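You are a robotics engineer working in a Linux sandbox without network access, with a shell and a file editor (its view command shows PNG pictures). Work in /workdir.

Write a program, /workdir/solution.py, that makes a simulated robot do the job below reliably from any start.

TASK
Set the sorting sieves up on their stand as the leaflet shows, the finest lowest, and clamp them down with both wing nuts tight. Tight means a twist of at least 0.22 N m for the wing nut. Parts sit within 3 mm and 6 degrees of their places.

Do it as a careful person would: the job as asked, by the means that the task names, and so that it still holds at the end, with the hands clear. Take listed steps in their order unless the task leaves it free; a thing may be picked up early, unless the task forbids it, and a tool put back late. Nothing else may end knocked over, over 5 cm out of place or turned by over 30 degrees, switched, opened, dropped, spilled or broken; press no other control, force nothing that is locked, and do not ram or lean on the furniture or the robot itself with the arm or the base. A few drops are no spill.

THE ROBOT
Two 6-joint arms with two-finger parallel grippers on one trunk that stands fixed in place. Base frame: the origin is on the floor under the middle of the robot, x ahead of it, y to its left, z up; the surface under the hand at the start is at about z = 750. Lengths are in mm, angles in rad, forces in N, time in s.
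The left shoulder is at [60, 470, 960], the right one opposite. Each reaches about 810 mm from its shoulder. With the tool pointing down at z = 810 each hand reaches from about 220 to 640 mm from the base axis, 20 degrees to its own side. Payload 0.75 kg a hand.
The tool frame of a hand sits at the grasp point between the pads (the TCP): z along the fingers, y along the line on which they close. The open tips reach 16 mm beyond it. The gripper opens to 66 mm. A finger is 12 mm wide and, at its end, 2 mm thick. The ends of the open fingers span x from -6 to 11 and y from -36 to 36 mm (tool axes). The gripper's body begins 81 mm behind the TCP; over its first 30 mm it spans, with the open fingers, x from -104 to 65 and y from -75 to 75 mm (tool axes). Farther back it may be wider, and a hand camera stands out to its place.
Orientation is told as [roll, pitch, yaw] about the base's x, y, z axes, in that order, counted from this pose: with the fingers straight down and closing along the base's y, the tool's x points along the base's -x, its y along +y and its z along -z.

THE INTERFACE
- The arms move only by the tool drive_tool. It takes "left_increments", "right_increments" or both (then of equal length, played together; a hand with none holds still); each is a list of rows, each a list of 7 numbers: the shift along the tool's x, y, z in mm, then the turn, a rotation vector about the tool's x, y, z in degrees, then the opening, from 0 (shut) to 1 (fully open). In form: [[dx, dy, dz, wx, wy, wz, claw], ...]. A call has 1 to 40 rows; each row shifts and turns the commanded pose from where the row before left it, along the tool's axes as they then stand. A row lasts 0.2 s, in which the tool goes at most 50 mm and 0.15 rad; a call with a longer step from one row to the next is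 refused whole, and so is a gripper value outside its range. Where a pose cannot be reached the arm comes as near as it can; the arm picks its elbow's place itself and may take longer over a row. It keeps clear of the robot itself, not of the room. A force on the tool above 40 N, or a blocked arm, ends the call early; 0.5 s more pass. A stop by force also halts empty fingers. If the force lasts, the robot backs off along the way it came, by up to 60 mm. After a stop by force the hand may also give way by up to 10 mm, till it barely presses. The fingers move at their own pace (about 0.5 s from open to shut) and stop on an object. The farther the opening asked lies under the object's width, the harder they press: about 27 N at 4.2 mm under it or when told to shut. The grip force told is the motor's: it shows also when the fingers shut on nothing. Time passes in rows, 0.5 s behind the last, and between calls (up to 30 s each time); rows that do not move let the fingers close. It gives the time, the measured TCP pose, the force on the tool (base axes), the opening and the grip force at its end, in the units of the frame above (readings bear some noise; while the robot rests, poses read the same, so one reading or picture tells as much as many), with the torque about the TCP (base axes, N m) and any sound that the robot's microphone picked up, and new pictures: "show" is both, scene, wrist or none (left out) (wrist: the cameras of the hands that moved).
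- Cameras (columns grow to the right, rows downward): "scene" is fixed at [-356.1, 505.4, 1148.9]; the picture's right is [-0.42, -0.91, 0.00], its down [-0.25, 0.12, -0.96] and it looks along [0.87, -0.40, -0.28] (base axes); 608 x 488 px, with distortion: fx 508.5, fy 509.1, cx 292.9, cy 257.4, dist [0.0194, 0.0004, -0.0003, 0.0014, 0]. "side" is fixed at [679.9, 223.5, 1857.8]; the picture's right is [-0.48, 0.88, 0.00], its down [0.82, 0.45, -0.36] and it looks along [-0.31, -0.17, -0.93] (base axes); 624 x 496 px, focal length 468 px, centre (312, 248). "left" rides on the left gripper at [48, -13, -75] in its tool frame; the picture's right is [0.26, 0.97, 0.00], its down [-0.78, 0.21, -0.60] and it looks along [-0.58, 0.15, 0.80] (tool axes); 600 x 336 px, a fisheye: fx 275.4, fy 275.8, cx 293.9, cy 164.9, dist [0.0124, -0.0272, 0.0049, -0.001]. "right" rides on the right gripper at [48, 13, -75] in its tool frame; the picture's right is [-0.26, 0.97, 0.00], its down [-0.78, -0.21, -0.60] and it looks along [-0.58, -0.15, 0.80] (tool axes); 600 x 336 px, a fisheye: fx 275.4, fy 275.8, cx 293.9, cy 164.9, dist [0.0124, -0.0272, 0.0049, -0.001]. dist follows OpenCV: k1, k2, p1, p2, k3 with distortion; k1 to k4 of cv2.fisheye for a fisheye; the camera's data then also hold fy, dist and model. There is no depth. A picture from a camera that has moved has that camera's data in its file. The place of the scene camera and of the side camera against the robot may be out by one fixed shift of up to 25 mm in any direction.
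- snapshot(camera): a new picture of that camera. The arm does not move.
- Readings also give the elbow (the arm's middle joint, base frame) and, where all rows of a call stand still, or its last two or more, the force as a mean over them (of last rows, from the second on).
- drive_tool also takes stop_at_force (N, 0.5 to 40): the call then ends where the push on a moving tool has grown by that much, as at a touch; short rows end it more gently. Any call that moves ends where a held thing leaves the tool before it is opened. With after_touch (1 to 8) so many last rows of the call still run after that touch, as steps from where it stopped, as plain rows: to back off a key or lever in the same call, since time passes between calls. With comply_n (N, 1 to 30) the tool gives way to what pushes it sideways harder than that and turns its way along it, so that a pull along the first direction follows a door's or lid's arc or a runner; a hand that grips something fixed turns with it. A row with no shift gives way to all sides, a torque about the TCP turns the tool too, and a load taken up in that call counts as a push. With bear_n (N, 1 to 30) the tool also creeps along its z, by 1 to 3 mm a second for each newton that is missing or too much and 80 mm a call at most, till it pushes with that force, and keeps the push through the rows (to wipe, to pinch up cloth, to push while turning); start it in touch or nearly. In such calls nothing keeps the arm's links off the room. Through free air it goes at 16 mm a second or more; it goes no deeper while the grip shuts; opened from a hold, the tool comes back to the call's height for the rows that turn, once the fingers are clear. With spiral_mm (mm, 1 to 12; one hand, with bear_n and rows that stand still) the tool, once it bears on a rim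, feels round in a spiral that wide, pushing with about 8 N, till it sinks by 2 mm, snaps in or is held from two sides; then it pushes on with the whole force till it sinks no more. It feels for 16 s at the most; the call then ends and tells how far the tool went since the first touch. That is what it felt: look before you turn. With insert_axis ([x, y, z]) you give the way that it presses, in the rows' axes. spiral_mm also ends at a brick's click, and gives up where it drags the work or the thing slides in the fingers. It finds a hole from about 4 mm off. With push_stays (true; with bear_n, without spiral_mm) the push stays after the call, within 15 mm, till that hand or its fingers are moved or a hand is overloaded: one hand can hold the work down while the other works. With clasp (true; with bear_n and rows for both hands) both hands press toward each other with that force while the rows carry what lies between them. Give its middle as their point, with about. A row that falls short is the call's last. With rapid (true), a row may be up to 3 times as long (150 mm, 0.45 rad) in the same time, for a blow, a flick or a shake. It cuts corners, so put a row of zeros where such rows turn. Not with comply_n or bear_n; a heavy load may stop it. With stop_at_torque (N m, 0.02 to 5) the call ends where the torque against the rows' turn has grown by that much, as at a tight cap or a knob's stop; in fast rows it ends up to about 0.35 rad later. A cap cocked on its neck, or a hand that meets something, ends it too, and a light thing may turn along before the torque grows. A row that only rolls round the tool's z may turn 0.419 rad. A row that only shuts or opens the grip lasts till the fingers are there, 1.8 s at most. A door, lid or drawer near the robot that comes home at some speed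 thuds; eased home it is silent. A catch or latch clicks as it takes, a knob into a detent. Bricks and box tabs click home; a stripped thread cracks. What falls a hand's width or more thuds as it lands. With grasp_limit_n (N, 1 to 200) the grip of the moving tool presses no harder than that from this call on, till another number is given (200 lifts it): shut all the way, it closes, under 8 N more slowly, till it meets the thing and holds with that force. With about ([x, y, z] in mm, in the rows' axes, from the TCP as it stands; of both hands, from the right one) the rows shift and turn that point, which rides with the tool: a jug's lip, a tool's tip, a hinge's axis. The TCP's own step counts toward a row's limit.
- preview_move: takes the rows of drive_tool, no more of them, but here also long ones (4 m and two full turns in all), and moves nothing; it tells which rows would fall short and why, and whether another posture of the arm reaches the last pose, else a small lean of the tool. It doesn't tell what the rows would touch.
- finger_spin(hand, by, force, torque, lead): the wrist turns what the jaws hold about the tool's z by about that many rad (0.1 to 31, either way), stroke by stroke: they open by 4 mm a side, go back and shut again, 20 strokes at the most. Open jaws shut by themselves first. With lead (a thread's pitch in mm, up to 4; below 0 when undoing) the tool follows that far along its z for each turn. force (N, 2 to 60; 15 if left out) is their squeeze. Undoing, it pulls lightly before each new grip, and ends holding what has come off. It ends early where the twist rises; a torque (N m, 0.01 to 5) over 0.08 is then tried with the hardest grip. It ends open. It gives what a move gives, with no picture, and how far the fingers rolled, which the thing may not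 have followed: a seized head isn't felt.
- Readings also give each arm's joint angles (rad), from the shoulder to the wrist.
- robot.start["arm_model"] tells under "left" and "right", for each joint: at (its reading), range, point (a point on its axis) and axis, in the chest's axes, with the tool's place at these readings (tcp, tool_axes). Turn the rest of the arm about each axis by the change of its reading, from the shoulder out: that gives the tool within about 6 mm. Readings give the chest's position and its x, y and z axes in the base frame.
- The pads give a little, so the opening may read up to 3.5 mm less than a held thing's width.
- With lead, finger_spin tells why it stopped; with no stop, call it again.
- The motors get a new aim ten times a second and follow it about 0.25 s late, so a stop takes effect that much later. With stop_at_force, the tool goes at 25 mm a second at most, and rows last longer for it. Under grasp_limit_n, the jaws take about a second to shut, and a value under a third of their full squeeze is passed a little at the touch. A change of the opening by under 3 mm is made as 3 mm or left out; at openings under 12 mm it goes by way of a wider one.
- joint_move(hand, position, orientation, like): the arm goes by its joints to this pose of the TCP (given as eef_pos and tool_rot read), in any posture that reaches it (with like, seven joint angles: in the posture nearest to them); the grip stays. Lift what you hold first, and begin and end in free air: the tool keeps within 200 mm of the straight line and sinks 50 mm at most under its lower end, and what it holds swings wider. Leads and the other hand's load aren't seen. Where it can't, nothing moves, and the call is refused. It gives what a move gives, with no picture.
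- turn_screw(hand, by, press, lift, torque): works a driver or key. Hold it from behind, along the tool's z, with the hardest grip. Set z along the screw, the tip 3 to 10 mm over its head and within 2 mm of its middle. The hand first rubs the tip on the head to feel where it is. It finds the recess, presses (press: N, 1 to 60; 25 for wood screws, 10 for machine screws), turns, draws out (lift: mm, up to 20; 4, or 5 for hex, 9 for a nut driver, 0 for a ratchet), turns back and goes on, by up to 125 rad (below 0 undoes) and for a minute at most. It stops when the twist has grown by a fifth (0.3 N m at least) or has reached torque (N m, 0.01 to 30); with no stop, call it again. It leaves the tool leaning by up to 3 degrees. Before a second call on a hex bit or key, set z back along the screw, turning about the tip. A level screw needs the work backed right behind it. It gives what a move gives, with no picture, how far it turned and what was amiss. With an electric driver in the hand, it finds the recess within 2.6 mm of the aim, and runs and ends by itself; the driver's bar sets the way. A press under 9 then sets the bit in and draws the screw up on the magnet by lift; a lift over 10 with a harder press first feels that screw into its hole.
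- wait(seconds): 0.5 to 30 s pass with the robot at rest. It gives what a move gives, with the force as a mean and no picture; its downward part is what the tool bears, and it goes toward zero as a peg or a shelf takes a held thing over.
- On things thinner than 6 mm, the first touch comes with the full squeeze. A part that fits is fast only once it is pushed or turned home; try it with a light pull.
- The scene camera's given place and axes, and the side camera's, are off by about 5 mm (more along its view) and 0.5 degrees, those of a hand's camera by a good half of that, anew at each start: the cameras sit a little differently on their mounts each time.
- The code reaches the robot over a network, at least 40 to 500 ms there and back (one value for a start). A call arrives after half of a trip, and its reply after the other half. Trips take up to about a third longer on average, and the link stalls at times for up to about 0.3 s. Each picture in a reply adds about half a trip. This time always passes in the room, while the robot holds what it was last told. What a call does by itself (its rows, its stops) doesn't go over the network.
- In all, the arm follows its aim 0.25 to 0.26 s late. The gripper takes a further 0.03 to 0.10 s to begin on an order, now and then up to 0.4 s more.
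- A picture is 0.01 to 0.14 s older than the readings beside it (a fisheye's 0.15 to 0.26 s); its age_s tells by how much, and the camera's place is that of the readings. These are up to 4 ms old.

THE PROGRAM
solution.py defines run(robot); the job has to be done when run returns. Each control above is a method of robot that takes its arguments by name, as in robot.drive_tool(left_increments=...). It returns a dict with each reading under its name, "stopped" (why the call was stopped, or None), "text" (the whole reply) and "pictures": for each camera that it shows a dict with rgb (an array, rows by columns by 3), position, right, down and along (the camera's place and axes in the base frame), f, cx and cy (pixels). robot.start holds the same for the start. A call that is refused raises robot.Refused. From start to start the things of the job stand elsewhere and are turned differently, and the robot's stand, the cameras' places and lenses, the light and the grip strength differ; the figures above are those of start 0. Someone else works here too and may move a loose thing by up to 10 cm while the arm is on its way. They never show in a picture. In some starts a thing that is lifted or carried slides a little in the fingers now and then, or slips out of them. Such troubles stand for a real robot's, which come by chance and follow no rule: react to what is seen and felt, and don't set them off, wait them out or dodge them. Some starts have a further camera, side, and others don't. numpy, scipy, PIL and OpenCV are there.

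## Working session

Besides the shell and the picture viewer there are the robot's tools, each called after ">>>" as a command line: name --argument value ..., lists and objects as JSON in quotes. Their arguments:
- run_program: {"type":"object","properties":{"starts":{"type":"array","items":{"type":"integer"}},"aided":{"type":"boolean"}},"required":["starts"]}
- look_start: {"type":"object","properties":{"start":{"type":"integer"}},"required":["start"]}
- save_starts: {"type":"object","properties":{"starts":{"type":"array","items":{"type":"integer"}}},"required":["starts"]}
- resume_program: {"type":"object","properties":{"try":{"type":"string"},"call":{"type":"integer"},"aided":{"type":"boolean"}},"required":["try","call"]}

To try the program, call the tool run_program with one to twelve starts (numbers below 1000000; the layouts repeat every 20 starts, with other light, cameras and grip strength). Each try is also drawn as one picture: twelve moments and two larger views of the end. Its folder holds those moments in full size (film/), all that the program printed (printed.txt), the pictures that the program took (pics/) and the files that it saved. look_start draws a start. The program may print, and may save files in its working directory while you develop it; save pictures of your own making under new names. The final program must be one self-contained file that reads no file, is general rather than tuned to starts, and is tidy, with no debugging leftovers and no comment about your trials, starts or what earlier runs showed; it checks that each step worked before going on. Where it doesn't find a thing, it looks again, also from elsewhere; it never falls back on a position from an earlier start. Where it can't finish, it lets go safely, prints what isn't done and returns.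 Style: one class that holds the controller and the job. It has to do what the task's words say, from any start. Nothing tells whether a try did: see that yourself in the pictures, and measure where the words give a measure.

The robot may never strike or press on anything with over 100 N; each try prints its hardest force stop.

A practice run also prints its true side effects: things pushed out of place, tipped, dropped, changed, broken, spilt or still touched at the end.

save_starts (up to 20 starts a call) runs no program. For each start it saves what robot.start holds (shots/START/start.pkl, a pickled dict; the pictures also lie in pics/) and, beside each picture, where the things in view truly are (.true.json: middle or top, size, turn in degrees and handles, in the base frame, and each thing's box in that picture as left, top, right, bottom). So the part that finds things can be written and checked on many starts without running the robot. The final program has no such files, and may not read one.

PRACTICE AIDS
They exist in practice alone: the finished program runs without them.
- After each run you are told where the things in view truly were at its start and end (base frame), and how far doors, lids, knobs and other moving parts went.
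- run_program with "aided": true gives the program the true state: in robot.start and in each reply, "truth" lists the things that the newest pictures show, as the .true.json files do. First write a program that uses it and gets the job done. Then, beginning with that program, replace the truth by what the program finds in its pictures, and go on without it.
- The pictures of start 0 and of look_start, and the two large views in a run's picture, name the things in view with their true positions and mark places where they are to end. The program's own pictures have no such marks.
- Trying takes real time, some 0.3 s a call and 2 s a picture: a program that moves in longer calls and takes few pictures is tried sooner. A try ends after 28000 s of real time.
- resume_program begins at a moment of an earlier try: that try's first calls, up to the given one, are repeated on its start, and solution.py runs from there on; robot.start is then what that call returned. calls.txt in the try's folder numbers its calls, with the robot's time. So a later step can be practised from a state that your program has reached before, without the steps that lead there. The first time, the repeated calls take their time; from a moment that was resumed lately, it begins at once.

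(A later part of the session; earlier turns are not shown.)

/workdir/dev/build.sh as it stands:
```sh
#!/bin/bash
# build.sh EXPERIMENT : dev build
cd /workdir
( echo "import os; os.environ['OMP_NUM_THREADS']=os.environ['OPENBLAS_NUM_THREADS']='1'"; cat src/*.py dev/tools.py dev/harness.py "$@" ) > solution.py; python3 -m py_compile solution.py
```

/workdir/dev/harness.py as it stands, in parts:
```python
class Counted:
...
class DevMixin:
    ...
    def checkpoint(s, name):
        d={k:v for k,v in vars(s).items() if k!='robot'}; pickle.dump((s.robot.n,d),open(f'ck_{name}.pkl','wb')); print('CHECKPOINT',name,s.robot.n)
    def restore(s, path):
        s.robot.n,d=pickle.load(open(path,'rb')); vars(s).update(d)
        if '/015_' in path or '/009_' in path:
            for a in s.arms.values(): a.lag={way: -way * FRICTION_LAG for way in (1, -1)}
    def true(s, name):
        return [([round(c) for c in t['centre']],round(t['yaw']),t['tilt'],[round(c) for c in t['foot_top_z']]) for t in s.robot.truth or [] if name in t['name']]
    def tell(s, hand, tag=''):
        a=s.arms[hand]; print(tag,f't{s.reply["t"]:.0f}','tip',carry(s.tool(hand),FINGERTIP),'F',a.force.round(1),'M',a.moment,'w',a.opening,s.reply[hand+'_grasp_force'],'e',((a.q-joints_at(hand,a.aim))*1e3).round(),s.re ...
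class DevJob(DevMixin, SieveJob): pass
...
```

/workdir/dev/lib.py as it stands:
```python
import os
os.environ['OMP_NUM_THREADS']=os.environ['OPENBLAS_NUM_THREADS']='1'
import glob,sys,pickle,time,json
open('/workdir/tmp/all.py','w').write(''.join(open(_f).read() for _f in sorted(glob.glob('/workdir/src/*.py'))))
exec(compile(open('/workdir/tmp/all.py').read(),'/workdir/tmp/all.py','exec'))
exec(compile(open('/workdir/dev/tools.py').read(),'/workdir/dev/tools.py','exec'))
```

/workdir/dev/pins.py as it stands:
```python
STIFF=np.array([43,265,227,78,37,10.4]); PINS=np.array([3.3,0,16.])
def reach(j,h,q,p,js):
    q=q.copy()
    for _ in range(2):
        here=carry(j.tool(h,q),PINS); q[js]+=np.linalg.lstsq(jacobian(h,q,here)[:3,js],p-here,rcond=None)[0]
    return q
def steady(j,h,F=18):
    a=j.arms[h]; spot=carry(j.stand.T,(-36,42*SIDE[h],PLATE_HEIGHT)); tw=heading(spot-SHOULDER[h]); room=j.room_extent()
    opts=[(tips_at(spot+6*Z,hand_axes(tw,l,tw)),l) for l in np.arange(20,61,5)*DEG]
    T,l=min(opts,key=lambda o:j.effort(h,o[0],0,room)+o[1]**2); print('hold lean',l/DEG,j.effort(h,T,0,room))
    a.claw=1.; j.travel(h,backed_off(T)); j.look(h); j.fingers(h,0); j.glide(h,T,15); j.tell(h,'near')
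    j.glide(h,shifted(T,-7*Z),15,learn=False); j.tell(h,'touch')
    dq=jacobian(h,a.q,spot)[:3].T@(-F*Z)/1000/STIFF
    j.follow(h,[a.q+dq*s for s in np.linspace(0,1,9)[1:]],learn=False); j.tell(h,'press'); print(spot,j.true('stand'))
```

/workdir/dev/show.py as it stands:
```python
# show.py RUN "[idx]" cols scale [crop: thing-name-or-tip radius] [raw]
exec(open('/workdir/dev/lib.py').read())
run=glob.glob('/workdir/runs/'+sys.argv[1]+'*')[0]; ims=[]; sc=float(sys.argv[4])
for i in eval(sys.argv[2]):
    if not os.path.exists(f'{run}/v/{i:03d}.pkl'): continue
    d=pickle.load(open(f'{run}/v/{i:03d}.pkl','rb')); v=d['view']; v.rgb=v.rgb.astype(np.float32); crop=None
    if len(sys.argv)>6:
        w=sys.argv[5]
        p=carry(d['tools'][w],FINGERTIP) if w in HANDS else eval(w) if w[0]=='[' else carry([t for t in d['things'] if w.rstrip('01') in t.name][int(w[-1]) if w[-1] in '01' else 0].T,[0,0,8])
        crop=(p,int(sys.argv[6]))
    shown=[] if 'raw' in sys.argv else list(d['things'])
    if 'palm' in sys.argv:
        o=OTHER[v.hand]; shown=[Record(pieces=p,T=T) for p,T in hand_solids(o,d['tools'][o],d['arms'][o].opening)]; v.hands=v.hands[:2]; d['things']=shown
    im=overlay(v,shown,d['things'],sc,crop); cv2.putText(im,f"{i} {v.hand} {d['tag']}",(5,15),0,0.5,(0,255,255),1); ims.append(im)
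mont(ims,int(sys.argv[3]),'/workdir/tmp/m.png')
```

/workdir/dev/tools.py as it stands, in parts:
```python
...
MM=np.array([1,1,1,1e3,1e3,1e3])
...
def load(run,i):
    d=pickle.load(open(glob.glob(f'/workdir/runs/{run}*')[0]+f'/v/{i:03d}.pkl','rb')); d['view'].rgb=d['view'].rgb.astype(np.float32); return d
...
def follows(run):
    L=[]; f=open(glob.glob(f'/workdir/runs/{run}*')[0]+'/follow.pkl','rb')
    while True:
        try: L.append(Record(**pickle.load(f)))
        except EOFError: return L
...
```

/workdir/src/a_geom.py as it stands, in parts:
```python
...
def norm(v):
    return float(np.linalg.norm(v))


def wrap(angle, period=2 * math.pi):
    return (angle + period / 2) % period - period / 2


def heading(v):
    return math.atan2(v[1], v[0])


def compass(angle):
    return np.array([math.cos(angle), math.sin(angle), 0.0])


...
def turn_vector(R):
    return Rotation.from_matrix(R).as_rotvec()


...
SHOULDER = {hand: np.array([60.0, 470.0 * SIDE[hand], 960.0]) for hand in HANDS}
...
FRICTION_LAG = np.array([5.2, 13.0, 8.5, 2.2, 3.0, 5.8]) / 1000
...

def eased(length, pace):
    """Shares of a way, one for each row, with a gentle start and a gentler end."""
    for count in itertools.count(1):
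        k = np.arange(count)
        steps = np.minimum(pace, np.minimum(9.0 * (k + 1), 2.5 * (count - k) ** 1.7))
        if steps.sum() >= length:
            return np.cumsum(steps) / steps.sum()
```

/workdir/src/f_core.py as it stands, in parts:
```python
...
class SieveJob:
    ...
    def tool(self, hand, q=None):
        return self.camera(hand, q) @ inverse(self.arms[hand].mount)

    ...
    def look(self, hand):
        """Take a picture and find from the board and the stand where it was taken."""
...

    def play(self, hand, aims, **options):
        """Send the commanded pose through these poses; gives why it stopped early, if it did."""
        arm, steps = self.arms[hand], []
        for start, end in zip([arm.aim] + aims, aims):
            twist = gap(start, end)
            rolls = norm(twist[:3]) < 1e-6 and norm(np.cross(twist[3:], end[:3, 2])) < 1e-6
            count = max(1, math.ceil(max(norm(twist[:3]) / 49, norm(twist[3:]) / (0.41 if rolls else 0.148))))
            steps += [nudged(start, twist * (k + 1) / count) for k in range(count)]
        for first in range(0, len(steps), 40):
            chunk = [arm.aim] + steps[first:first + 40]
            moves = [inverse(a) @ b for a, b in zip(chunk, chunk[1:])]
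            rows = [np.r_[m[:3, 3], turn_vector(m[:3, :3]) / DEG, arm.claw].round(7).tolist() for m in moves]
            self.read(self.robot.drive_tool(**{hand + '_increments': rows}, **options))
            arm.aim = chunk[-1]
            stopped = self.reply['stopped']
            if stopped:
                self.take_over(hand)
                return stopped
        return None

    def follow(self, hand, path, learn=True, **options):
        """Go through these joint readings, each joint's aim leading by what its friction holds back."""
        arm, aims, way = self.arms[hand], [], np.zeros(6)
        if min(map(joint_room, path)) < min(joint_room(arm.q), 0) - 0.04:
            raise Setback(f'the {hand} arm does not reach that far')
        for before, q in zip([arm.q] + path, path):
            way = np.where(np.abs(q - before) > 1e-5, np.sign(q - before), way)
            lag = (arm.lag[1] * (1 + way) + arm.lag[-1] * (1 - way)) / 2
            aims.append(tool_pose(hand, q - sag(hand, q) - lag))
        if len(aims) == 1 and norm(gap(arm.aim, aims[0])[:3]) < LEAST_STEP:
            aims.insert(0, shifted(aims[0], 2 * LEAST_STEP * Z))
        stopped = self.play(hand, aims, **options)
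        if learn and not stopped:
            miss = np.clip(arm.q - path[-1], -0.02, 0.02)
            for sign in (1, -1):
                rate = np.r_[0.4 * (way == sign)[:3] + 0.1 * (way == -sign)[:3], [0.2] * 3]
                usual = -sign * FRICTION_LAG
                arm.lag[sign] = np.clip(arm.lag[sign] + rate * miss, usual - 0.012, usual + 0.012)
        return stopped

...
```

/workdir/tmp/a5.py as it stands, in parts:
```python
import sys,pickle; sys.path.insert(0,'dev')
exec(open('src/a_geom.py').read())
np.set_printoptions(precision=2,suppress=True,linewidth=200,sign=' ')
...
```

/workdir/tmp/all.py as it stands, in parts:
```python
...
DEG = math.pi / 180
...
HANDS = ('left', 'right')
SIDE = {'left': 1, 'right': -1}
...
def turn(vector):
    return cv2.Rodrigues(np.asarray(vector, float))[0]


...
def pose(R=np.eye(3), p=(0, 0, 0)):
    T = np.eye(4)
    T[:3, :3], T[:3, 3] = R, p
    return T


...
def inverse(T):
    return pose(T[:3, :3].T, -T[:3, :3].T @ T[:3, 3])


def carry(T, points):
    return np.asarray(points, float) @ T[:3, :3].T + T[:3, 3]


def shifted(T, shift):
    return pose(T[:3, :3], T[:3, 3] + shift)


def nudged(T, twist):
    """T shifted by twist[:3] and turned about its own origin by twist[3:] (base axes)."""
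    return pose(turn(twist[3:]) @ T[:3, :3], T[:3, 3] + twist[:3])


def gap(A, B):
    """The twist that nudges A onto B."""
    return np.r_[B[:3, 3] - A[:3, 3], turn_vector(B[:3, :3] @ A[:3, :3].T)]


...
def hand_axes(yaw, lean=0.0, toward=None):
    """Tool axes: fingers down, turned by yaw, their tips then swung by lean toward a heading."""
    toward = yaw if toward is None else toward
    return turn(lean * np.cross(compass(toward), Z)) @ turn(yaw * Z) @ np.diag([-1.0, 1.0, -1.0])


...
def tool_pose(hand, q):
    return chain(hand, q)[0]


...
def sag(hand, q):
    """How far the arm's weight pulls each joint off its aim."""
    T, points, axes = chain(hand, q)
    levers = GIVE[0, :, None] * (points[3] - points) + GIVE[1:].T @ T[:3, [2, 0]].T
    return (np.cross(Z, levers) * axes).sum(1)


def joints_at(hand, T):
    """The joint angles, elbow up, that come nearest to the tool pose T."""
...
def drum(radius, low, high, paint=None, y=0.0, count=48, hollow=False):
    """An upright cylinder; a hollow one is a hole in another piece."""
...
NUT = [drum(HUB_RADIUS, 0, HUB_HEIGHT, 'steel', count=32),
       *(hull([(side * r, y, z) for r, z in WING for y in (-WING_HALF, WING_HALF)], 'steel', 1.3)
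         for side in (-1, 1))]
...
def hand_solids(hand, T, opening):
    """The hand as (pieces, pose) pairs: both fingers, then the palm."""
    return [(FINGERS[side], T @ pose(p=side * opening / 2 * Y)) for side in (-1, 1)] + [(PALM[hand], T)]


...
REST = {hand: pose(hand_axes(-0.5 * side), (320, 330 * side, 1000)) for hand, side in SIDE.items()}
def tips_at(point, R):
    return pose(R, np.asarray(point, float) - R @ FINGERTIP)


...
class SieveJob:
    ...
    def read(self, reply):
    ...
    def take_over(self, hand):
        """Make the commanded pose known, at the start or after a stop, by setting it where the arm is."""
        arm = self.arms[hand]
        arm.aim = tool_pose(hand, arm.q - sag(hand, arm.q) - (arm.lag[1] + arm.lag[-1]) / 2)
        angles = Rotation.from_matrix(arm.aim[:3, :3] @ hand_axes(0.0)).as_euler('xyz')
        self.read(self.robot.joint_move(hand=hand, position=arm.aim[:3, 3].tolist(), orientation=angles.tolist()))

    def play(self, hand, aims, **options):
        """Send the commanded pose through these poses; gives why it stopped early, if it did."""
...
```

View /workdir/tmp/m.png

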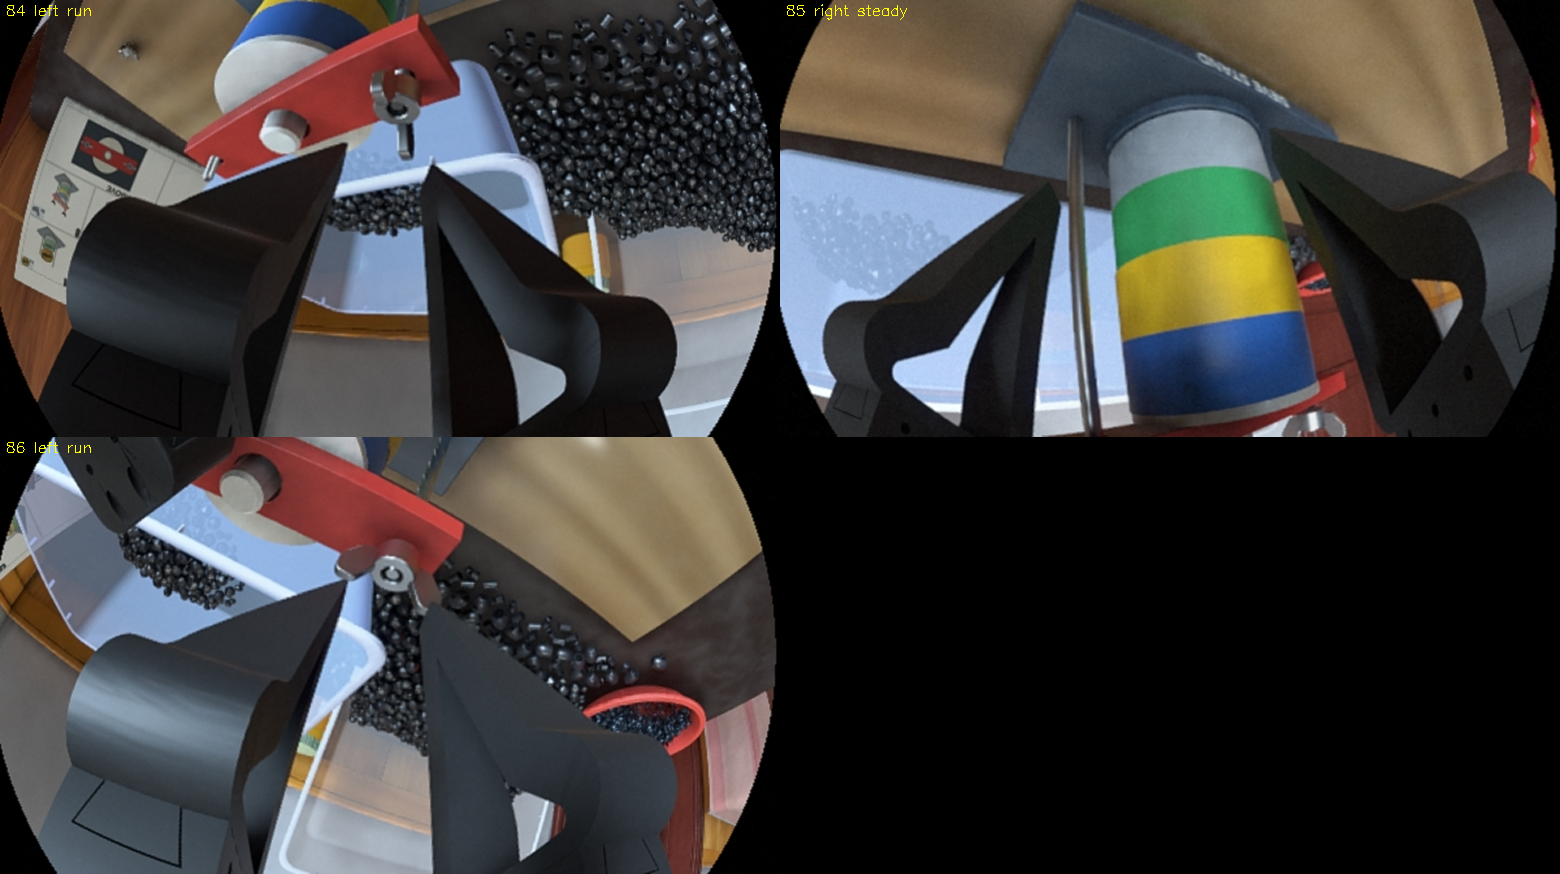

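```bash
cd /workdir && cat > tmp/t_f.py <<'EOF'
exec(open('/workdir/dev/lib.py').read())
for run in sys.argv[1:]:
  for f in follows(run):
    if f.hand=='left' and f.who!='roll': print(f.call,f.who,f.q[:3].round(3),'move',((f.path[-1]-f.q0)*1e3).round()[:3],'e0',((f.q0-f.aim0-sag(f.hand,f.q0))*1e3).round()[:3],'e',((f.q-f.aim-sag(f.hand,f.q))*1e3).round(),'miss',((f.q-f.path[-1])*1e3).round()[:3])
EOF
python3 tmp/t_f.py 018 | sed -E 's/ +/ /g'
cat > tmp/t_pin.py <<'EOF'
exec(open('/workdir/dev/lib.py').read())
wing=np.vstack([p.edges[:,0] for p in NUT[1:]])[::2]; hub=NUT[0].edges[:,0]; hub=np.vstack([hub,drum(3,10,14,count=12).edges[:,0]])
TH=np.arange(0,180,6)*DEG; W=np.array([wing@turn(t*Z).T for t in TH])
def pen(P,T,d):
    out=[]
    for pieces,Tf in hand_solids('left',T,d)[:2]:
        pl=pieces[0].planes; out.append((-(carry(inverse(Tf),P)@pl[:,:3].T+pl[:,3]).max(-1)).max(-1))
    return np.array(out)
def state(lean,d,c):
    r=[]
    for phi in np.arange(0,360,30)*DEG:
        T=tips_at(c,hand_axes(phi,lean,0.))
        w=pen(W,T,d); low=min(carry(Tf,p[0].corners)[:,2].min() for p,Tf in hand_solids('left',T,d)[:2])
        r.append((-pen(hub,T,d).max(),w.max(1).min(),-w.max(0).min(),low))
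    return np.min(r,0)
for lean in (0,18,28):
    print('lean',lean,'x=-5..9; d=18,21,24,27,30')
    for z in range(17,2,-2):
        row=[]
        for d in (18,21,24,27,30):
            S=[state(lean*DEG,d,np.array([x,0,z])) for x in range(-5,10)]
            row.append(''.join('.' if s[1]<1 else 'h' if s[0]<0 else 'L' if s[2]<0 else 'y' if s[3]<0 else '#' for s in S))
        print('%3d'%z,'  '.join(row))
EOF
python3 tmp/t_pin.py
```

```text
243 lift [-0.78 0.54 1.21] move [ 0. -4. 0.] e0 [ 3. -10. -1.] e [ 1. 15. -1. -9. 2. 9.] miss [ 1. 2. -0.]
244 lift [-0.78 0.54 1.21] move [ 0. -2. 0.] e0 [ 1. 15. -1.] e [-0. 13. -0. -5. -4. -1.] miss [-1. -1. 0.]
257 lift [-0.78 0.53 1.22] move [ 0. -3. 0.] e0 [ 0. -1. 7.] e [ 1. 12. 0. 1. -5. 6.] miss [ 1. -2. 0.]
260 lift [-0.78 0.53 1.23] move [0. 6. 0.] e0 [1. 7. 6.] e [ -0. -14. -2. -0. 2. 1.] miss [-1. -1. -2.]
261 lift [-0.78 0.56 1.23] move [ 0. 35. 0.] e0 [ -0. -14. -2.] e [ 1. -15. 0. -1. -7. 4.] miss [ 1. -2. 1.]
274 lift [-0.78 0.52 1.24] move [ 0. -35. 0.] e0 [-4. -1. 6.] e [-1. 9. 7. 0. -8. 3.] miss [-2. -4. 8.]
277 lift [-0.78 0.52 1.26] move [0. 6. 0.] e0 [-1. 3. 11.] e [ 1. -19. 13. -5. -14. 6.] miss [ 0. -5. 14.]
278 lift [-0.78 0.55 1.26] move [ 0. 32. 0.] e0 [ 1. -19. 13.] e [ 0. -18. 8. -2. -12. 1.] miss [-0. -2. 9.]
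293 lift [-0.76 0.5 1.29] move [ 0. -37. 0.] e0 [20. -6. 10.] e [ 1. 8. 11. 1. -10. 3.] miss [ 1. -5. 11.]
296 lift [-0.76 0.5 1.31] move [0. 6. 0.] e0 [ 0. 0. 18.] e [ 1. -23. 12. -2. -10. 6.] miss [ 0. -6. 12.]
297 lift [-0.76 0.53 1.32] move [ 0. 39. 0.] e0 [ 1. -23. 12.] e [ 1. -21. 15. 1. -10. -1.] miss [ 0. -1. 16.]
309 lift [-0.74 0.48 1.35] move [ 0. -36. 0.] e0 [ 25. -17. 13.] e [ 1. 3. 14. -2. -17. 4.] miss [ 0. -8. 14.]
312 lift [-0.74 0.47 1.37] move [0. 7. 0.] e0 [ 1. -3. 22.] e [ 0. -22. 9. -2. -3. 6.] miss [-0. -2. 10.]
313 lift [-0.74 0.5 1.39] move [ 0. 31. 0.] e0 [ 0. -22. 9.] e [ -0. -25. 17. -3. -14. 6.] miss [-1. -4. 18.]
325 lift [-0.71 0.45 1.43] move [ 0. -37. 0.] e0 [ 24. -10. 20.] e [ 2. 3. 21. -3. -27. 6.] miss [ 2. -9. 21.]
328 lift [-0.71 0.45 1.45] move [0. 6. 0.] e0 [ 2. -3. 26.] e [ 1. -23. 19. -7. -16. 13.] miss [ 0. -1. 19.]
329 lift [-0.72 0.48 1.47] move [ 0. 32. 0.] e0 [ 1. -23. 19.] e [ -5. -27. 22. -4. -23. 4.] miss [-6. -5. 23.]
341 lift [-0.69 0.42 1.53] move [ 0. -48. 0.] e0 [24. -8. 30.] e [ 3. -1. 27. -12. -19. 18.] miss [ 3. -12. 27.]
lean 0 x=-5..9; d=18,21,24,27,30
 17 ...............  ...............  ...#.#.#.......  .....#.........  ...............
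 15 ....##.........  ...#####.......  .#.##.##.......  .....#.........  ...............
 13 ...#####.......  ..#######......  .#########.....  ...#####.......  ....###........
 11 ..#######......  .##########....  .#########.....  ...#####.......  ....###........
  9 hhhh###hhh.....  hh#######hh....  .#########.....  ...#####.......  ....###........
  7 hhh#####hhhh...  hh#######hh....  ..#######......  ...#####.......  .....#.........
  5 hhh#####hhhh...  hh#######hh....  ..#######......  ...#####.......  .....#.........
  3 hhh#####hhhh...  .h#######h.....  ..#######......  ....###........  .....#.........
lean 18 x=-5..9; d=18,21,24,27,30
 17 ...............  ...............  ...............  ...............  ...............
 15 ...............  ...............  ...............  ...............  ...............
 13 .......#hh##...  .....###.h.....  ....#####......  ...............  ...............
 11 .....###hhhhhh.  ....#####hhh...  ...########....  ....####.......  ...............
  9 ....#####hhhhh.  ...#######hhh..  ...########....  .....#####.....  .......#.......
  7 ..hh#####hhhhhh  ...########hh..  ....########...  ......####.....  ........#......
  5 ..hhh#####hhhhh  ....########hh.  .....#######...  .......####....  ........y......
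  3 ...hhyyyhhyhhhh  ....yyyyhhhhhh.  ......yyyyhhh..  ........yyy....  ...............
lean 28 x=-5..9; d=18,21,24,27,30
 17 ...............  ...............  ...............  ...............  ...............
 15 ...............  ...............  ...............  ...............  ...............
 13 ...............  ...............  ...............  ...............  ...............
 11 .......#hhhhhh.  ......####hh...  .....#####.....  ...............  ...............
  9 ......####hhhhh  .....######hh..  .....#######...  .......##......  ...............
  7 .....######hhhh  .....########h.  .......######..  ........yyy....  ...............
  5 ....hyyyhhyyhhh  ......yyhhhhhyh  ........yhhhh..  ..........yh...  ...............
  3 ......yhhhhhhhh  ........yhhhhhh  .........yyhhh.  ...........yh..  ...............
```

```bash
cd /workdir
cat > dev/e12.py <<'EOF'
def run(robot):
  try:
    j=DevJob(Counted(robot)); out=[]
    for h in HANDS:
        a=j.arms[h]; j.take_over(h); s=SIDE[h]
        B=pose(hand_axes(-s*45*DEG,25*DEG),(450,s*120,1000)); j.play(h,[B])
        def sync():
            a.aim=B; ang=Rotation.from_matrix(B[:3,:3]@hand_axes(0.)).as_euler('xyz'); j.read(j.robot.joint_move(hand=h,position=B[:3,3].tolist(),orientation=ang.tolist()))
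        qB=joints_at(h,B)
        def probe():
            r=[]
            for sg in (1,-1):
                j.play(h,[tool_pose(h,qB+sg*np.array([1,1,-1,1,1,1])*k) for k in (.03,.05,.05,.03,.015,.005,0)]); r.append(a.q)
            return tool_pose(h,np.mean(r,0))
        off=lambda r:B@pose(p=PINS)@pose(turn(r*Z))@pose(p=-PINS)
        def zero():
            for k in range(16): j.play(h,[B])
        def small():
            for k in range(8): j.play(h,[shifted(B,[2,2,3])]); j.play(h,[B])
        def rows():
            for k in range(2): j.play(h,[shifted(B,[2,2,3]),B]*20)
        def pure():
            for k in range(4): j.play(h,[B@pose(turn(2.5*Z))]); j.play(h,[B])
        def mixed():
            for k in range(4): j.play(h,[off(r) for r in np.linspace(0,2.5,19)[1:]]); j.play(h,[a.aim@pose(turn(-2.5*Z)),B])
        def long():
            for k in range(4): j.play(h,[nudged(B,np.array([-100,s*100,60,.2,.2,.6]))]); j.play(h,[B])
        for f in (lambda:0,zero,small,rows,pure,mixed,long):
            sync(); P0=probe(); f(); P1=probe(); print(h,f.__name__,(gap(B,P0)*MM).round(1),(gap(P0,P1)*MM).round(1))
        j.play(h,[REST[h]])
    print(j.reply['text'])
    print(j.robot.preview_move(left_increments=[[0,0,0,0,0,0,1]]))
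  except Exception: traceback.print_exc(file=sys.stdout)
  print(' '*3000)
EOF
dev/build.sh dev/pins.py dev/e12.py
```

```text
(no output)
```

>>> run_program --starts '[19]' --aided true

```text
start 19: the program ran to its end; ended at 325 s after 193 calls; force stops 0; side effects: none; picture: runs/019_start19/film.png
truly, at the start (base frame, mm): catch pan middle [480.0, -275.0, 776.0], turned -90.0 degrees; fine sieve middle [375.0, 125.0, 776.0], turned -65.0 degrees; medium sieve middle [335.0, -161.0, 776.0], turned 87.0 degrees; coarse sieve middle [480.0, 235.0, 776.0], turned -15.0 degrees; sieve lid middle [329.0, 253.0, 774.0], turned 100.0 degrees; clamp yoke middle [360.0, -20.0, 764.0], turned -90.0 degrees; wing nut middle [485.0, -160.0, 768.0], turned -90.0 degrees; wing nut middle [393.0, -245.0, 766.0], turned 58.0 degrees; sieve board middle [425.0, -20.0, 754.0], turned -90.0 degrees; sieve stand middle [475.0, -20.0, 838.0], turned -90.0 degrees; cord lock barrel middle [595.0, 61.0, 758.0], turned 119.0 degrees; cord lock plunger middle [583.0, 120.0, 754.0], turned 10.0 degrees; cord lock barrel middle [602.0, 87.0, 758.0], turned -33.0 degrees; cord lock plunger middle [584.0, 142.0, 754.0], turned -132.0 degrees; cord lock barrel middle [608.0, 45.0, 758.0], turned 121.0 degrees; cord lock barrel middle [616.0, 69.0, 758.0], turned 16.0 degrees
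truly, at the end (base frame, mm): catch pan middle [480.0, -275.0, 776.0], turned -90.0 degrees; fine sieve middle [375.0, 125.0, 776.0], turned -65.0 degrees; medium sieve middle [335.0, -161.0, 776.0], turned 87.0 degrees; coarse sieve middle [480.0, 235.0, 776.0], turned -15.0 degrees; sieve lid middle [329.0, 253.0, 774.0], turned 100.0 degrees; clamp yoke middle [360.0, -20.0, 764.0], turned -90.0 degrees; wing nut middle [485.0, -160.0, 768.0], turned -90.0 degrees; wing nut middle [393.0, -245.0, 766.0], turned 58.0 degrees; cord lock barrel middle [536.0, 352.0, 758.0], turned -149.0 degrees; sieve leaflet middle [565.0, -490.0, 883.0], turned -165.0 degrees; cord lock plunger middle [573.0, 335.0, 754.0], turned -53.0 degrees; cord lock barrel middle [576.0, 351.0, 758.0], turned 106.0 degrees; cord lock plunger middle [578.0, 311.0, 754.0], turned -29.0 degrees; cord lock barrel middle [583.0, 281.0, 758.0], turned 144.0 degrees; cord lock barrel middle [593.0, 332.0, 758.0], turned -18.0 degrees; cord lock plunger middle [588.0, 262.0, 754.0], turned 143.0 degrees
```

```bash
cd /workdir && sed -E 's/ +/ /g' runs/019_start19/printed.txt | cut -c1-400
```

```text
left <lambda> [ -1. 1.3 -13.9 21.3 24.4 -0.6] [-1.2 0.1 -0.4 3.4 0.2 1.5]
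left zero [ -1.2 2.1 -14.8 24.4 26.9 -1.9] [-0.5 0.3 -0.1 -2.8 -1.5 0.6]
left small [ -1. 1.9 -14.7 20. 25.7 -0.4] [ 0. -1.3 0.3 3.6 -3.6 -0.8]
left rows [ -1.5 1.3 -14.1 20.2 24. -2.3] [ 0.2 0.6 -0.3 0.7 1.4 0.8]
left pure [ -2.3 1.9 -14. 20.2 24. -1.4] [ 0.7 -0.3 0.4 1.4 0.8 2.2]
left mixed [ -1.3 2.2 -14.1 23. 25.5 -2.4] [-3. -1.1 -0.1 -1.4 -2.1 0.7]
left long [ -1.6 1.1 -14.3 21.3 25.8 -0.5] [-0.2 0.8 -0.1 -0.4 -0.4 1. ]
right <lambda> [ -2. -1.7 -13.6 -20.8 24.2 -0.9] [ 0.4 -0.4 -1. 1.4 -2.8 1.6]
right zero [ -1.3 -1.5 -13.8 -20.5 23.8 -0.9] [ 0.2 -0.3 -0.6 -1. 0.4 1.8]
right small [ -1.5 -1.7 -14.7 -21.7 20.4 2.2] [ 0.4 0. -0.2 1.8 4. -0.7]
right rows [ -2. -1.6 -15.2 -18.4 23. 1.5] [ 0.1 0.4 0.6 -2.7 -0.6 1. ]
right pure [ -1.7 -1.6 -14.2 -20.5 23.8 2.1] [ 0.2 -0.2 -0.2 -1.3 -1.3 -1.8]
right mixed [ -1.6 -0.9 -14.4 -21.2 25.2 1.8] [ 0.6 -2.6 -0.9 -0.7 -0.7 -4.8]
right long [ -1.3 -1.6 -14.4 -21.5 26.9 -3.3] [ 0.9 -1. -0.3 1.2 -4.5 4. ]
t: 324.9
left_eef_pos: [317.8, 329.6, 994.7]
left_tool_rot: [0.0, 0.017, -0.503]
left_ft_force: [0.9, -0.4, -0.3]
left_moment: [-0.03, -0.02, 0.02]
left_grip_width: 66.0
left_grasp_force: 0.1
left_joint angles: [0.499, -0.178, 0.0, 1.988, 0.0, 1.347, -0.005]
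left_elbow: [64.9, 467.2, 1265.9]
right_eef_pos: [320.9, -328.6, 995.8]
right_tool_rot: [0.001, 0.019, 0.501]
right_ft_force: [5.3, 4.5, 0.2]
right_moment: [0.08, -0.06, -0.16]
right_grip_width: 66.0
right_grasp_force: 0.0
right_joint angles: [0.494, -0.166, 0.0, 1.972, 0.002, 1.354, -0.009]
right_elbow: [68.0, -466.0, 1266.0]
right joints allow a turn about the tool's z of: [2.967, -2.967]
chest position: [-0.0, -0.0, 959.8]
chest axes: [[1.0, 0.0, 0.0], [0.0, 1.0, 0.0], [0.0, 0.0, 1.0]]
{'stopped': None, 'text': 'every row is in reach', 'every row is in reach': '', 'truth': [{'name': 'catch pan', 'centre': [480.0, -275.0, 776.0], 'size': [77.0, 77.0, 34.0], 'yaw': -90.0, 'tilt': 0, 'foot_top_z': [759.0, 793.0]}, {'name': 'fine sieve', 'centre': [375.0, 125.0, 776.0], 'size': [77.0, 77.0, 34.0], 'yaw': -65.0, 'tilt': 0, 'foot_top_z': [759.0, 793.0]}, {'name': 'medium sieve', 'cent
 
```

```bash
cd /workdir && python3 - <<'EOF'
s=open('dev/e12.py').read()
a=s.index('        def zero'); b=s.index('            sync(); P0')
s=s[:a]+'''        def creep(tw,n):
            def f():
                for k in range(n): j.play(h,[B@nudged(pose(),np.array(tw)*(i+1)) for i in range(39)]+[B])
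            f.__name__=str(tw); return f
        def mixed(step,r0):
            def f():
                for k in range(4): j.play(h,[B@pose(p=r0*X)@pose(turn(r*Z))@pose(p=-r0*X) for r in np.arange(1,19)*step]); j.play(h,[a.aim@pose(turn(-18*step*Z)),B])
            f.__name__=f'mixed{step} {r0}'; return f
        for f in ((creep([.04,0,0,0,0,0],4),creep([.24,0,0,0,0,0],4),creep([0,0,0,0,0,.04*DEG],4),creep([0,0,0,0,.24*DEG,0],4)) if s>0 else (mixed(.14,3.57),mixed(.14,14.3),mixed(.14,.001))):
'''+s[b:]
s=s[:s.index("    print(j.reply['text'])")]+s[s.index('  except'):]
open('dev/e12.py','w').write(s)
EOF
dev/build.sh dev/pins.py dev/e12.py
```

```text
(no output)
```

>>> run_program --starts '[19]' --aided true

```text
start 19: the program ran to its end; ended at 288 s after 85 calls; force stops 0; side effects: none; picture: runs/020_start19/film.png
truly, at the start (base frame, mm): catch pan middle [480.0, -275.0, 776.0], turned -90.0 degrees; fine sieve middle [375.0, 125.0, 776.0], turned -65.0 degrees; medium sieve middle [335.0, -161.0, 776.0], turned 87.0 degrees; coarse sieve middle [480.0, 235.0, 776.0], turned -15.0 degrees; sieve lid middle [329.0, 253.0, 774.0], turned 100.0 degrees; clamp yoke middle [360.0, -20.0, 764.0], turned -90.0 degrees; wing nut middle [485.0, -160.0, 768.0], turned -90.0 degrees; wing nut middle [393.0, -245.0, 766.0], turned 58.0 degrees; sieve board middle [425.0, -20.0, 754.0], turned -90.0 degrees; sieve stand middle [475.0, -20.0, 838.0], turned -90.0 degrees; cord lock barrel middle [595.0, 61.0, 758.0], turned 119.0 degrees; cord lock plunger middle [583.0, 120.0, 754.0], turned 10.0 degrees; cord lock barrel middle [602.0, 87.0, 758.0], turned -33.0 degrees; cord lock plunger middle [584.0, 142.0, 754.0], turned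 -132.0 degrees; cord lock barrel middle [608.0, 45.0, 758.0], turned 121.0 degrees; cord lock barrel middle [616.0, 69.0, 758.0], turned 16.0 degrees
truly, at the end (base frame, mm): catch pan middle [480.0, -275.0, 776.0], turned -90.0 degrees; fine sieve middle [375.0, 125.0, 776.0], turned -65.0 degrees; medium sieve middle [335.0, -161.0, 776.0], turned 87.0 degrees; coarse sieve middle [480.0, 235.0, 776.0], turned -15.0 degrees; sieve lid middle [329.0, 253.0, 774.0], turned 100.0 degrees; clamp yoke middle [360.0, -20.0, 764.0], turned -90.0 degrees; wing nut middle [485.0, -160.0, 768.0], turned -90.0 degrees; wing nut middle [393.0, -245.0, 766.0], turned 58.0 degrees; cord lock barrel middle [536.0, 352.0, 758.0], turned -149.0 degrees; sieve leaflet middle [565.0, -490.0, 883.0], turned -165.0 degrees; cord lock plunger middle [573.0, 335.0, 754.0], turned -53.0 degrees; cord lock barrel middle [576.0, 351.0, 758.0], turned 106.0 degrees; cord lock plunger middle [578.0, 311.0, 754.0], turned -29.0 degrees; cord lock barrel middle [583.0, 281.0, 758.0], turned 144.0 degrees; cord lock barrel middle [593.0, 332.0, 758.0], turned -18.0 degrees; cord lock plunger middle [588.0, 262.0, 754.0], turned 143.0 degrees
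```

```bash
cd /workdir && sed -E 's/ +/ /g' runs/020_start19/printed.txt | cut -c1-400
```

```text
left [0.04, 0, 0, 0, 0, 0] [ -1. 1.3 -13.9 21.3 24.4 -0.6] [ 2.5 -3.8 2.1 1.7 -0.2 -0.4]
left [0.24, 0, 0, 0, 0, 0] [ -0.9 1.4 -13.6 19.8 23. -0.1] [ 3.8 -4.5 1.5 2.4 0.5 1.1]
left [0, 0, 0, 0, 0, 0.0006981317007977319] [ -1.7 1.9 -15.3 21. 26.8 1.1] [-0.1 0.2 0.7 -0.1 -1.4 -0.6]
left [0, 0, 0, 0, 0.0041887902047863905, 0] [ -1.3 1.9 -14.7 21.3 25.8 -0.5] [ 0.3 -0.4 0.6 1.4 0.7 1.2]
right mixed0.14 3.57 [ -1.6 -1.7 -14.8 -22.6 27.3 -0.5] [ 2. -0.6 0.7 1.3 -7.1 5.2]
right mixed0.14 14.3 [ -2.3 -1. -14.3 -19.3 27.8 1.7] [ 2.6 -1.6 0.3 -2.5 -5.3 1.1]
right mixed0.14 0.001 [ -0.9 -1. -14. -20.8 23.5 -0.1] [-0.6 -0.9 -0.3 -1.9 -2. 3.3]
 
```

```bash
cd /workdir
python3 - <<'EOF'
p='src/f_core.py'; s=open(p).read()
a=s.index('    def play('); b=s.index('    def follow(')
s=s[:a]+'''    def play(self, hand, aims, **options):
        """Send the commanded pose through these poses; gives why it stopped early, if it did."""
        arm, rows = self.arms[hand], []
        for aim in aims:
            for step in row_steps(arm.aim, aim):
                move = inverse(arm.aim) @ step
                shift, degrees = move[:3, 3].round(1), (turn_vector(move[:3, :3]) / DEG).round(2)
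                arm.aim = arm.aim @ pose(turn(degrees * DEG), shift)  # the robot rounds its rows like this
                rows.append(np.r_[shift, degrees, arm.claw].tolist())
        for first in range(0, len(rows), 40):
            self.read(self.robot.drive_tool(**{hand + '_increments': rows[first:first + 40]}, **options))
            stopped = self.reply['stopped']
            if stopped:
                self.take_over(hand)
                return stopped
        return None

'''+s[b:]
open(p,'w').write(s)
p='src/a_geom.py'; s=open(p).read()
s=s.replace('''def eased(length, pace):''','''def row_steps(start, end):
    """Poses from start to end, no farther apart than one row may go."""
    twist = gap(start, end)
    rolls = norm(twist[:3]) < 1e-6 and norm(np.cross(twist[3:], end[:3, 2])) < 1e-6
    count = max(1, math.ceil(max(norm(twist[:3]) / 49, norm(twist[3:]) / (0.41 if rolls else 0.148))))
    return [nudged(start, twist * (k + 1) / count) for k in range(count)]


def eased(length, pace):''')
open(p,'w').write(s)
EOF
cat > dev/e11.py <<'EOF'
def run(robot):
  try:
    j=DevJob(Counted(robot)); j.restore('/workdir/runs/017_start19/ck_held.pkl'); h='left'; a=j.arms[h]
    a.lag={way: -way * FRICTION_LAG for way in (1, -1)}; j.take_over(h)
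    foot=carry(j.stand.T,[0,58,150.75])
    nut=lambda:[t for t in j.true('wing') if t[0][2]>850]
    hd=heading(foot-SHOULDER[h]); L=turn(-hd*Z); a.claw=22.5/66
    rel=lambda:(L@(carry(j.tool(h),PINS)-foot)).round(1)
    def spin(to): j.play(h,[a.aim@pose(turn(Z*(to-a.q[5])*s)) for s in (.5,1)])
    def lift(zs,**o): j.follow(h,[reach(j,h,a.q,foot+3.3*compass(hd)+z*Z,[1,3,4]) for z in zs],**o); return rel()
    def roll(to,step,**o):
        p=carry(j.tool(h),PINS); path=[]
        for r in np.linspace(a.q[5],to,1+math.ceil(abs(to-a.q[5])/step))[1:]: path.append(reach(j,h,np.r_[a.q[:5],r],p,[3,4]))
        return j.follow(h,path,learn=False,**o)
    for k in range(17):
        w=nut()[0][1]*DEG
        r0=min(np.arange(-2.9,.25,.02),key=lambda r:abs(wrap(heading(j.tool(h,np.r_[a.q[:5],r])[:3,1])-w-90*DEG,math.pi))); spin(r0)
        e0=lift([28,28]); e1=lift([24,19,14,10.5,8.5,8.5]); j.foot=foot; j.checkpoint(f's{k}')
        st=roll(2.8,0.14,stop_at_torque=0.2)
        print(k,f't{j.reply["t"]:.0f}',round(r0,2),e0,e1,rel(),round(heading(j.tool(h)[:3,1])/DEG),a.moment[2],nut()[0][1:],j.true('stand')[0][:3],st)
        foot=foot-.5*Z; lift([13,19,25,29],learn=False)
        if st: break
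    j.look(h); j.tell('right'); j.checkpoint('six')
  except Exception: traceback.print_exc(file=sys.stdout)
  print(' '*3000)
EOF
dev/build.sh dev/pins.py dev/e11.py
```

```text
(no output)
```

>>> resume_program --try "017_start19" --call 240 --aided true

```text
start 19: the program ran to its end; ended at 723 s after 89 calls; force stops 0; side effects: none; picture: runs/021_start19/film.png
truly, at the start (base frame, mm): catch pan middle [480.0, -275.0, 776.0], turned -90.0 degrees; fine sieve middle [375.0, 125.0, 776.0], turned -65.0 degrees; medium sieve middle [335.0, -161.0, 776.0], turned 87.0 degrees; coarse sieve middle [480.0, 235.0, 776.0], turned -15.0 degrees; sieve lid middle [329.0, 253.0, 774.0], turned 100.0 degrees; clamp yoke middle [360.0, -20.0, 764.0], turned -90.0 degrees; wing nut middle [485.0, -160.0, 768.0], turned -90.0 degrees; wing nut middle [393.0, -245.0, 766.0], turned 58.0 degrees; sieve board middle [425.0, -20.0, 754.0], turned -90.0 degrees; sieve stand middle [475.0, -20.0, 838.0], turned -90.0 degrees; cord lock barrel middle [595.0, 61.0, 758.0], turned 119.0 degrees; cord lock plunger middle [583.0, 120.0, 754.0], turned 10.0 degrees; cord lock barrel middle [602.0, 87.0, 758.0], turned -33.0 degrees; cord lock plunger middle [584.0, 142.0, 754.0], turned -132.0 degrees; cord lock barrel middle [608.0, 45.0, 758.0], turned 121.0 degrees; cord lock barrel middle [616.0, 69.0, 758.0], turned 16.0 degrees
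truly, at the end (base frame, mm): catch pan middle [472.0, -22.0, 789.0], turned -49.0 degrees; fine sieve middle [473.0, -22.0, 817.0], turned 36.0 degrees; medium sieve middle [473.0, -23.0, 845.0], turned -80.0 degrees; coarse sieve middle [473.0, -23.0, 873.0], turned 13.0 degrees; sieve lid middle [473.0, -23.0, 899.0], turned -66.0 degrees; clamp yoke middle [473.0, -22.0, 900.0], turned -92.0 degrees; wing nut middle [474.0, 35.0, 913.0], turned 153.0 degrees; wing nut middle [390.0, -248.0, 766.0], turned 58.0 degrees; sieve board middle [424.0, -22.0, 754.0], turned -90.0 degrees; sieve stand middle [473.0, -23.0, 838.0], turned -91.0 degrees; cord lock plunger middle [585.0, 46.0, 754.0], turned -74.0 degrees; cord lock plunger middle [577.0, 62.0, 754.0], turned -98.0 degrees; cord lock barrel middle [595.0, 61.0, 758.0], turned 119.0 degrees; cord lock plunger middle [585.0, 75.0, 754.0], turned -100.0 degrees; cord lock barrel middle [608.0, 45.0, 758.0], turned 121.0 degrees; cord lock plunger middle [586.0, 96.0, 754.0], turned 163.0 degrees
```

```bash
cd /workdir && sed -E 's/ +/ /g' runs/021_start19/printed.txt | cut -c1-300
```

```text
CHECKPOINT s0 244
0 t405 -0.6 [ 2.4 -0.3 28.3] [ 3.6 -0.7 11. ] [ 2.4 -1.9 10.1] -119 0.15 (-164, 0, [909, 928]) ([475, -20, 838], -90, 0) None
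CHECKPOINT s1 249
1 t422 -1.1 [ 3.5 -0.1 27.6] [ 3.7 0.5 10.4] [ 2.7 -1.2 10.6] -119 0.15 (15, 0, [909, 928]) ([474, -20, 838], -90, 0) None
CHECKPOINT s2 254
2 t436 -1.12 [ 2.9 0.8 24.9] [ 4.7 -0.8 15.4] [ 4.6 -9.4 15.7] -120 0.12 (-80, 0, [909, 927]) ([474, -21, 838], -90, 0) None
CHECKPOINT s3 259
3 t460 -2.56 [ 2.6 -0.6 25.9] [4.5 0.2 9.6] [ 3.9 -1.4 10.7] -122 0.2 (12, 0, [908, 927]) ([474, -21, 838], -91, 0) None
CHECKPOINT s4 264
4 t476 -1.12 [ 3.4 0.1 26.7] [2.9 0.5 7. ] [ 5.2 6.1 11.5] -122 0.13 (-125, 0, [907, 926]) ([474, -21, 838], -91, 0) None
CHECKPOINT s5 269
5 t496 -1.82 [ 2.7 -0.3 27.1] [ 4.5 0.2 15.4] [ 4.1 -7.8 16.6] -122 0.12 (90, 0, [907, 926]) ([473, -22, 838], -91, 0) None
CHECKPOINT s6 274
6 t519 -2.42 [ 2.8 -0.9 22.7] [ 5.2 -0.1 15.7] [ 5.6 -6.9 16. ] -123 0.09 (83, 0, [907, 926]) ([473, -22, 838], -91, 0) None
CHECKPOINT s7 279
7 t540 -2.36 [ 4.2 -0.2 26.3] [ 4.7 -0.8 15.9] [ 2.8 -3.2 14. ] -125 0.15 (11, 0, [907, 926]) ([473, -22, 838], -91, 0) None
CHECKPOINT s8 284
8 t558 -1.18 [ 1.3 0.5 20.2] [ 2.4 -0.1 5.7] [ 7. 6.7 13.9] -124 0.13 (-95, 0, [907, 925]) ([473, -22, 838], -91, 0) None
CHECKPOINT s9 289
9 t580 -2.38 [ 3.4 -0.2 28.1] [ 4.8 0. 16.7] [ 3.3 -10.6 15. ] -124 0.11 (93, 0, [906, 925]) ([473, -22, 838], -91, 0) None
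CHECKPOINT s10 294
10 t601 -2.52 [ 3.2 -1.4 21.3] [ 4.2 0.3 16.7] [ 4. -1.8 17.3] -126 0.06 (-76, 0, [906, 924]) ([473, -22, 838], -91, 0) None
CHECKPOINT s11 299
11 t626 -2.76 [ 2.6 -0.5 22.7] [ 4.7 -0.4 16.3] [ 3.5 -2.2 15. ] -125 0.16 (-169, 0, [905, 924]) ([473, -22, 838], -91, 0) None
CHECKPOINT s12 305
12 t645 -1.2 [ 2. -1. 21.2] [ 3.6 -0.3 6.1] [ 8.3 4.1 15. ] -126 0.1 (22, 0, [905, 924]) ([473, -23, 838], -91, 0) None
CHECKPOINT s13 310
13 t662 -1.22 [ 2.8 0.3 24.8] [4.6 0. 9.5] [ 4.6 -1.5 15. ] -125 0.16 (-169, 0, [904, 923]) ([473, -23, 838], -91, 0) None
CHECKPOINT s14 315
14 t680 -1.18 [ 3.4 -0.4 28.3] [2.6 0.7 5.7] [ 7.6 6.5 15.1] -125 0.06 (55, 0, [904, 923]) ([473, -23, 838], -91, 0) None
CHECKPOINT s15 320
15 t700 -1.94 [ 3.1 0.7 26.8] [ 3.7 0. 16.4] [ 2.8 -10.8 15.6] -126 0.13 (-76, 0, [904, 922]) ([473, -23, 838], -91, 0) None
CHECKPOINT s16 325
16 t721 -2.76 [ 3. 0.6 23.3] [ 3.9 -0.2 16.6] [ -1.5 -26.3 12.1] -84 -0.02 (160, 0, [903, 922]) ([473, -23, 838], -91, 0) stopped in row 37 (left hand): the torque grew by the amount asked; the commanded pose is now the measured one
 look#86 c329 t722 left run 0.61/509 [-0.8 0.3 -0.6 -4.2 2.3 -3.5]
 t722 tip [437.51 -62.85 774.17] F [-2.5 0.3 0.7] M [ 0.02 -0.02 -0.02] w 0.0 25.8 e [ 0. -34. -30. 11. -24. -4.] 
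CHECKPOINT six 329
 
```

```bash
cd /workdir && python3 -c "import mujoco" 2>&1 | tail -1; cat > tmp/t_tr.py <<'EOF'
exec(open('/workdir/dev/lib.py').read())
for r,i in zip(sys.argv[1::2],sys.argv[2::2]):
    print(r,i)
    for t in load(r,int(i))['truth']:
        if 'cord' not in t['name']: print('  ',t['name'],t['centre'],t['yaw'],t['tilt'],t['foot_top_z'])
EOF
python3 tmp/t_tr.py 017 84 021 86; python3 dev/show.py 021 "[86]" 1 2 raw
```

```text
017 84
   catch pan [474.0, -20.0, 789.0] -49.0 0 [771.0, 806.0]
   fine sieve [475.0, -20.0, 817.0] 37.0 0 [799.0, 834.0]
   medium sieve [475.0, -20.0, 844.0] -79.0 0 [827.0, 862.0]
   coarse sieve [476.0, -20.0, 872.0] 13.0 0 [855.0, 890.0]
   sieve lid [475.0, -20.0, 898.0] -65.0 0 [883.0, 913.0]
   clamp yoke [476.0, -19.0, 899.0] -90.0 1 [893.0, 905.0]
   wing nut [475.0, 38.0, 919.0] -15.0 0 [910.0, 928.0]
   wing nut [392.0, -247.0, 766.0] 58.0 90 [754.0, 779.0]
   sieve stand [475.0, -20.0, 838.0] -90.0 0 [759.0, 917.0]
   sieve board [425.0, -20.0, 754.0] -90.0 0 [750.0, 759.0]
021 86
   catch pan [472.0, -22.0, 789.0] -49.0 0 [771.0, 806.0]
   fine sieve [473.0, -22.0, 817.0] 36.0 0 [799.0, 834.0]
   medium sieve [473.0, -23.0, 845.0] -80.0 0 [827.0, 862.0]
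   coarse sieve [473.0, -23.0, 873.0] 13.0 0 [855.0, 890.0]
   sieve lid [473.0, -23.0, 899.0] -66.0 0 [883.0, 914.0]
   clamp yoke [473.0, -22.0, 900.0] -92.0 2 [892.0, 908.0]
   wing nut [474.0, 35.0, 913.0] 153.0 0 [903.0, 922.0]
   wing nut [390.0, -248.0, 766.0] 58.0 90 [754.0, 779.0]
   sieve board [424.0, -22.0, 754.0] -90.0 0 [750.0, 759.0]
   sieve stand [473.0, -23.0, 838.0] -91.0 0 [759.0, 917.0]
```

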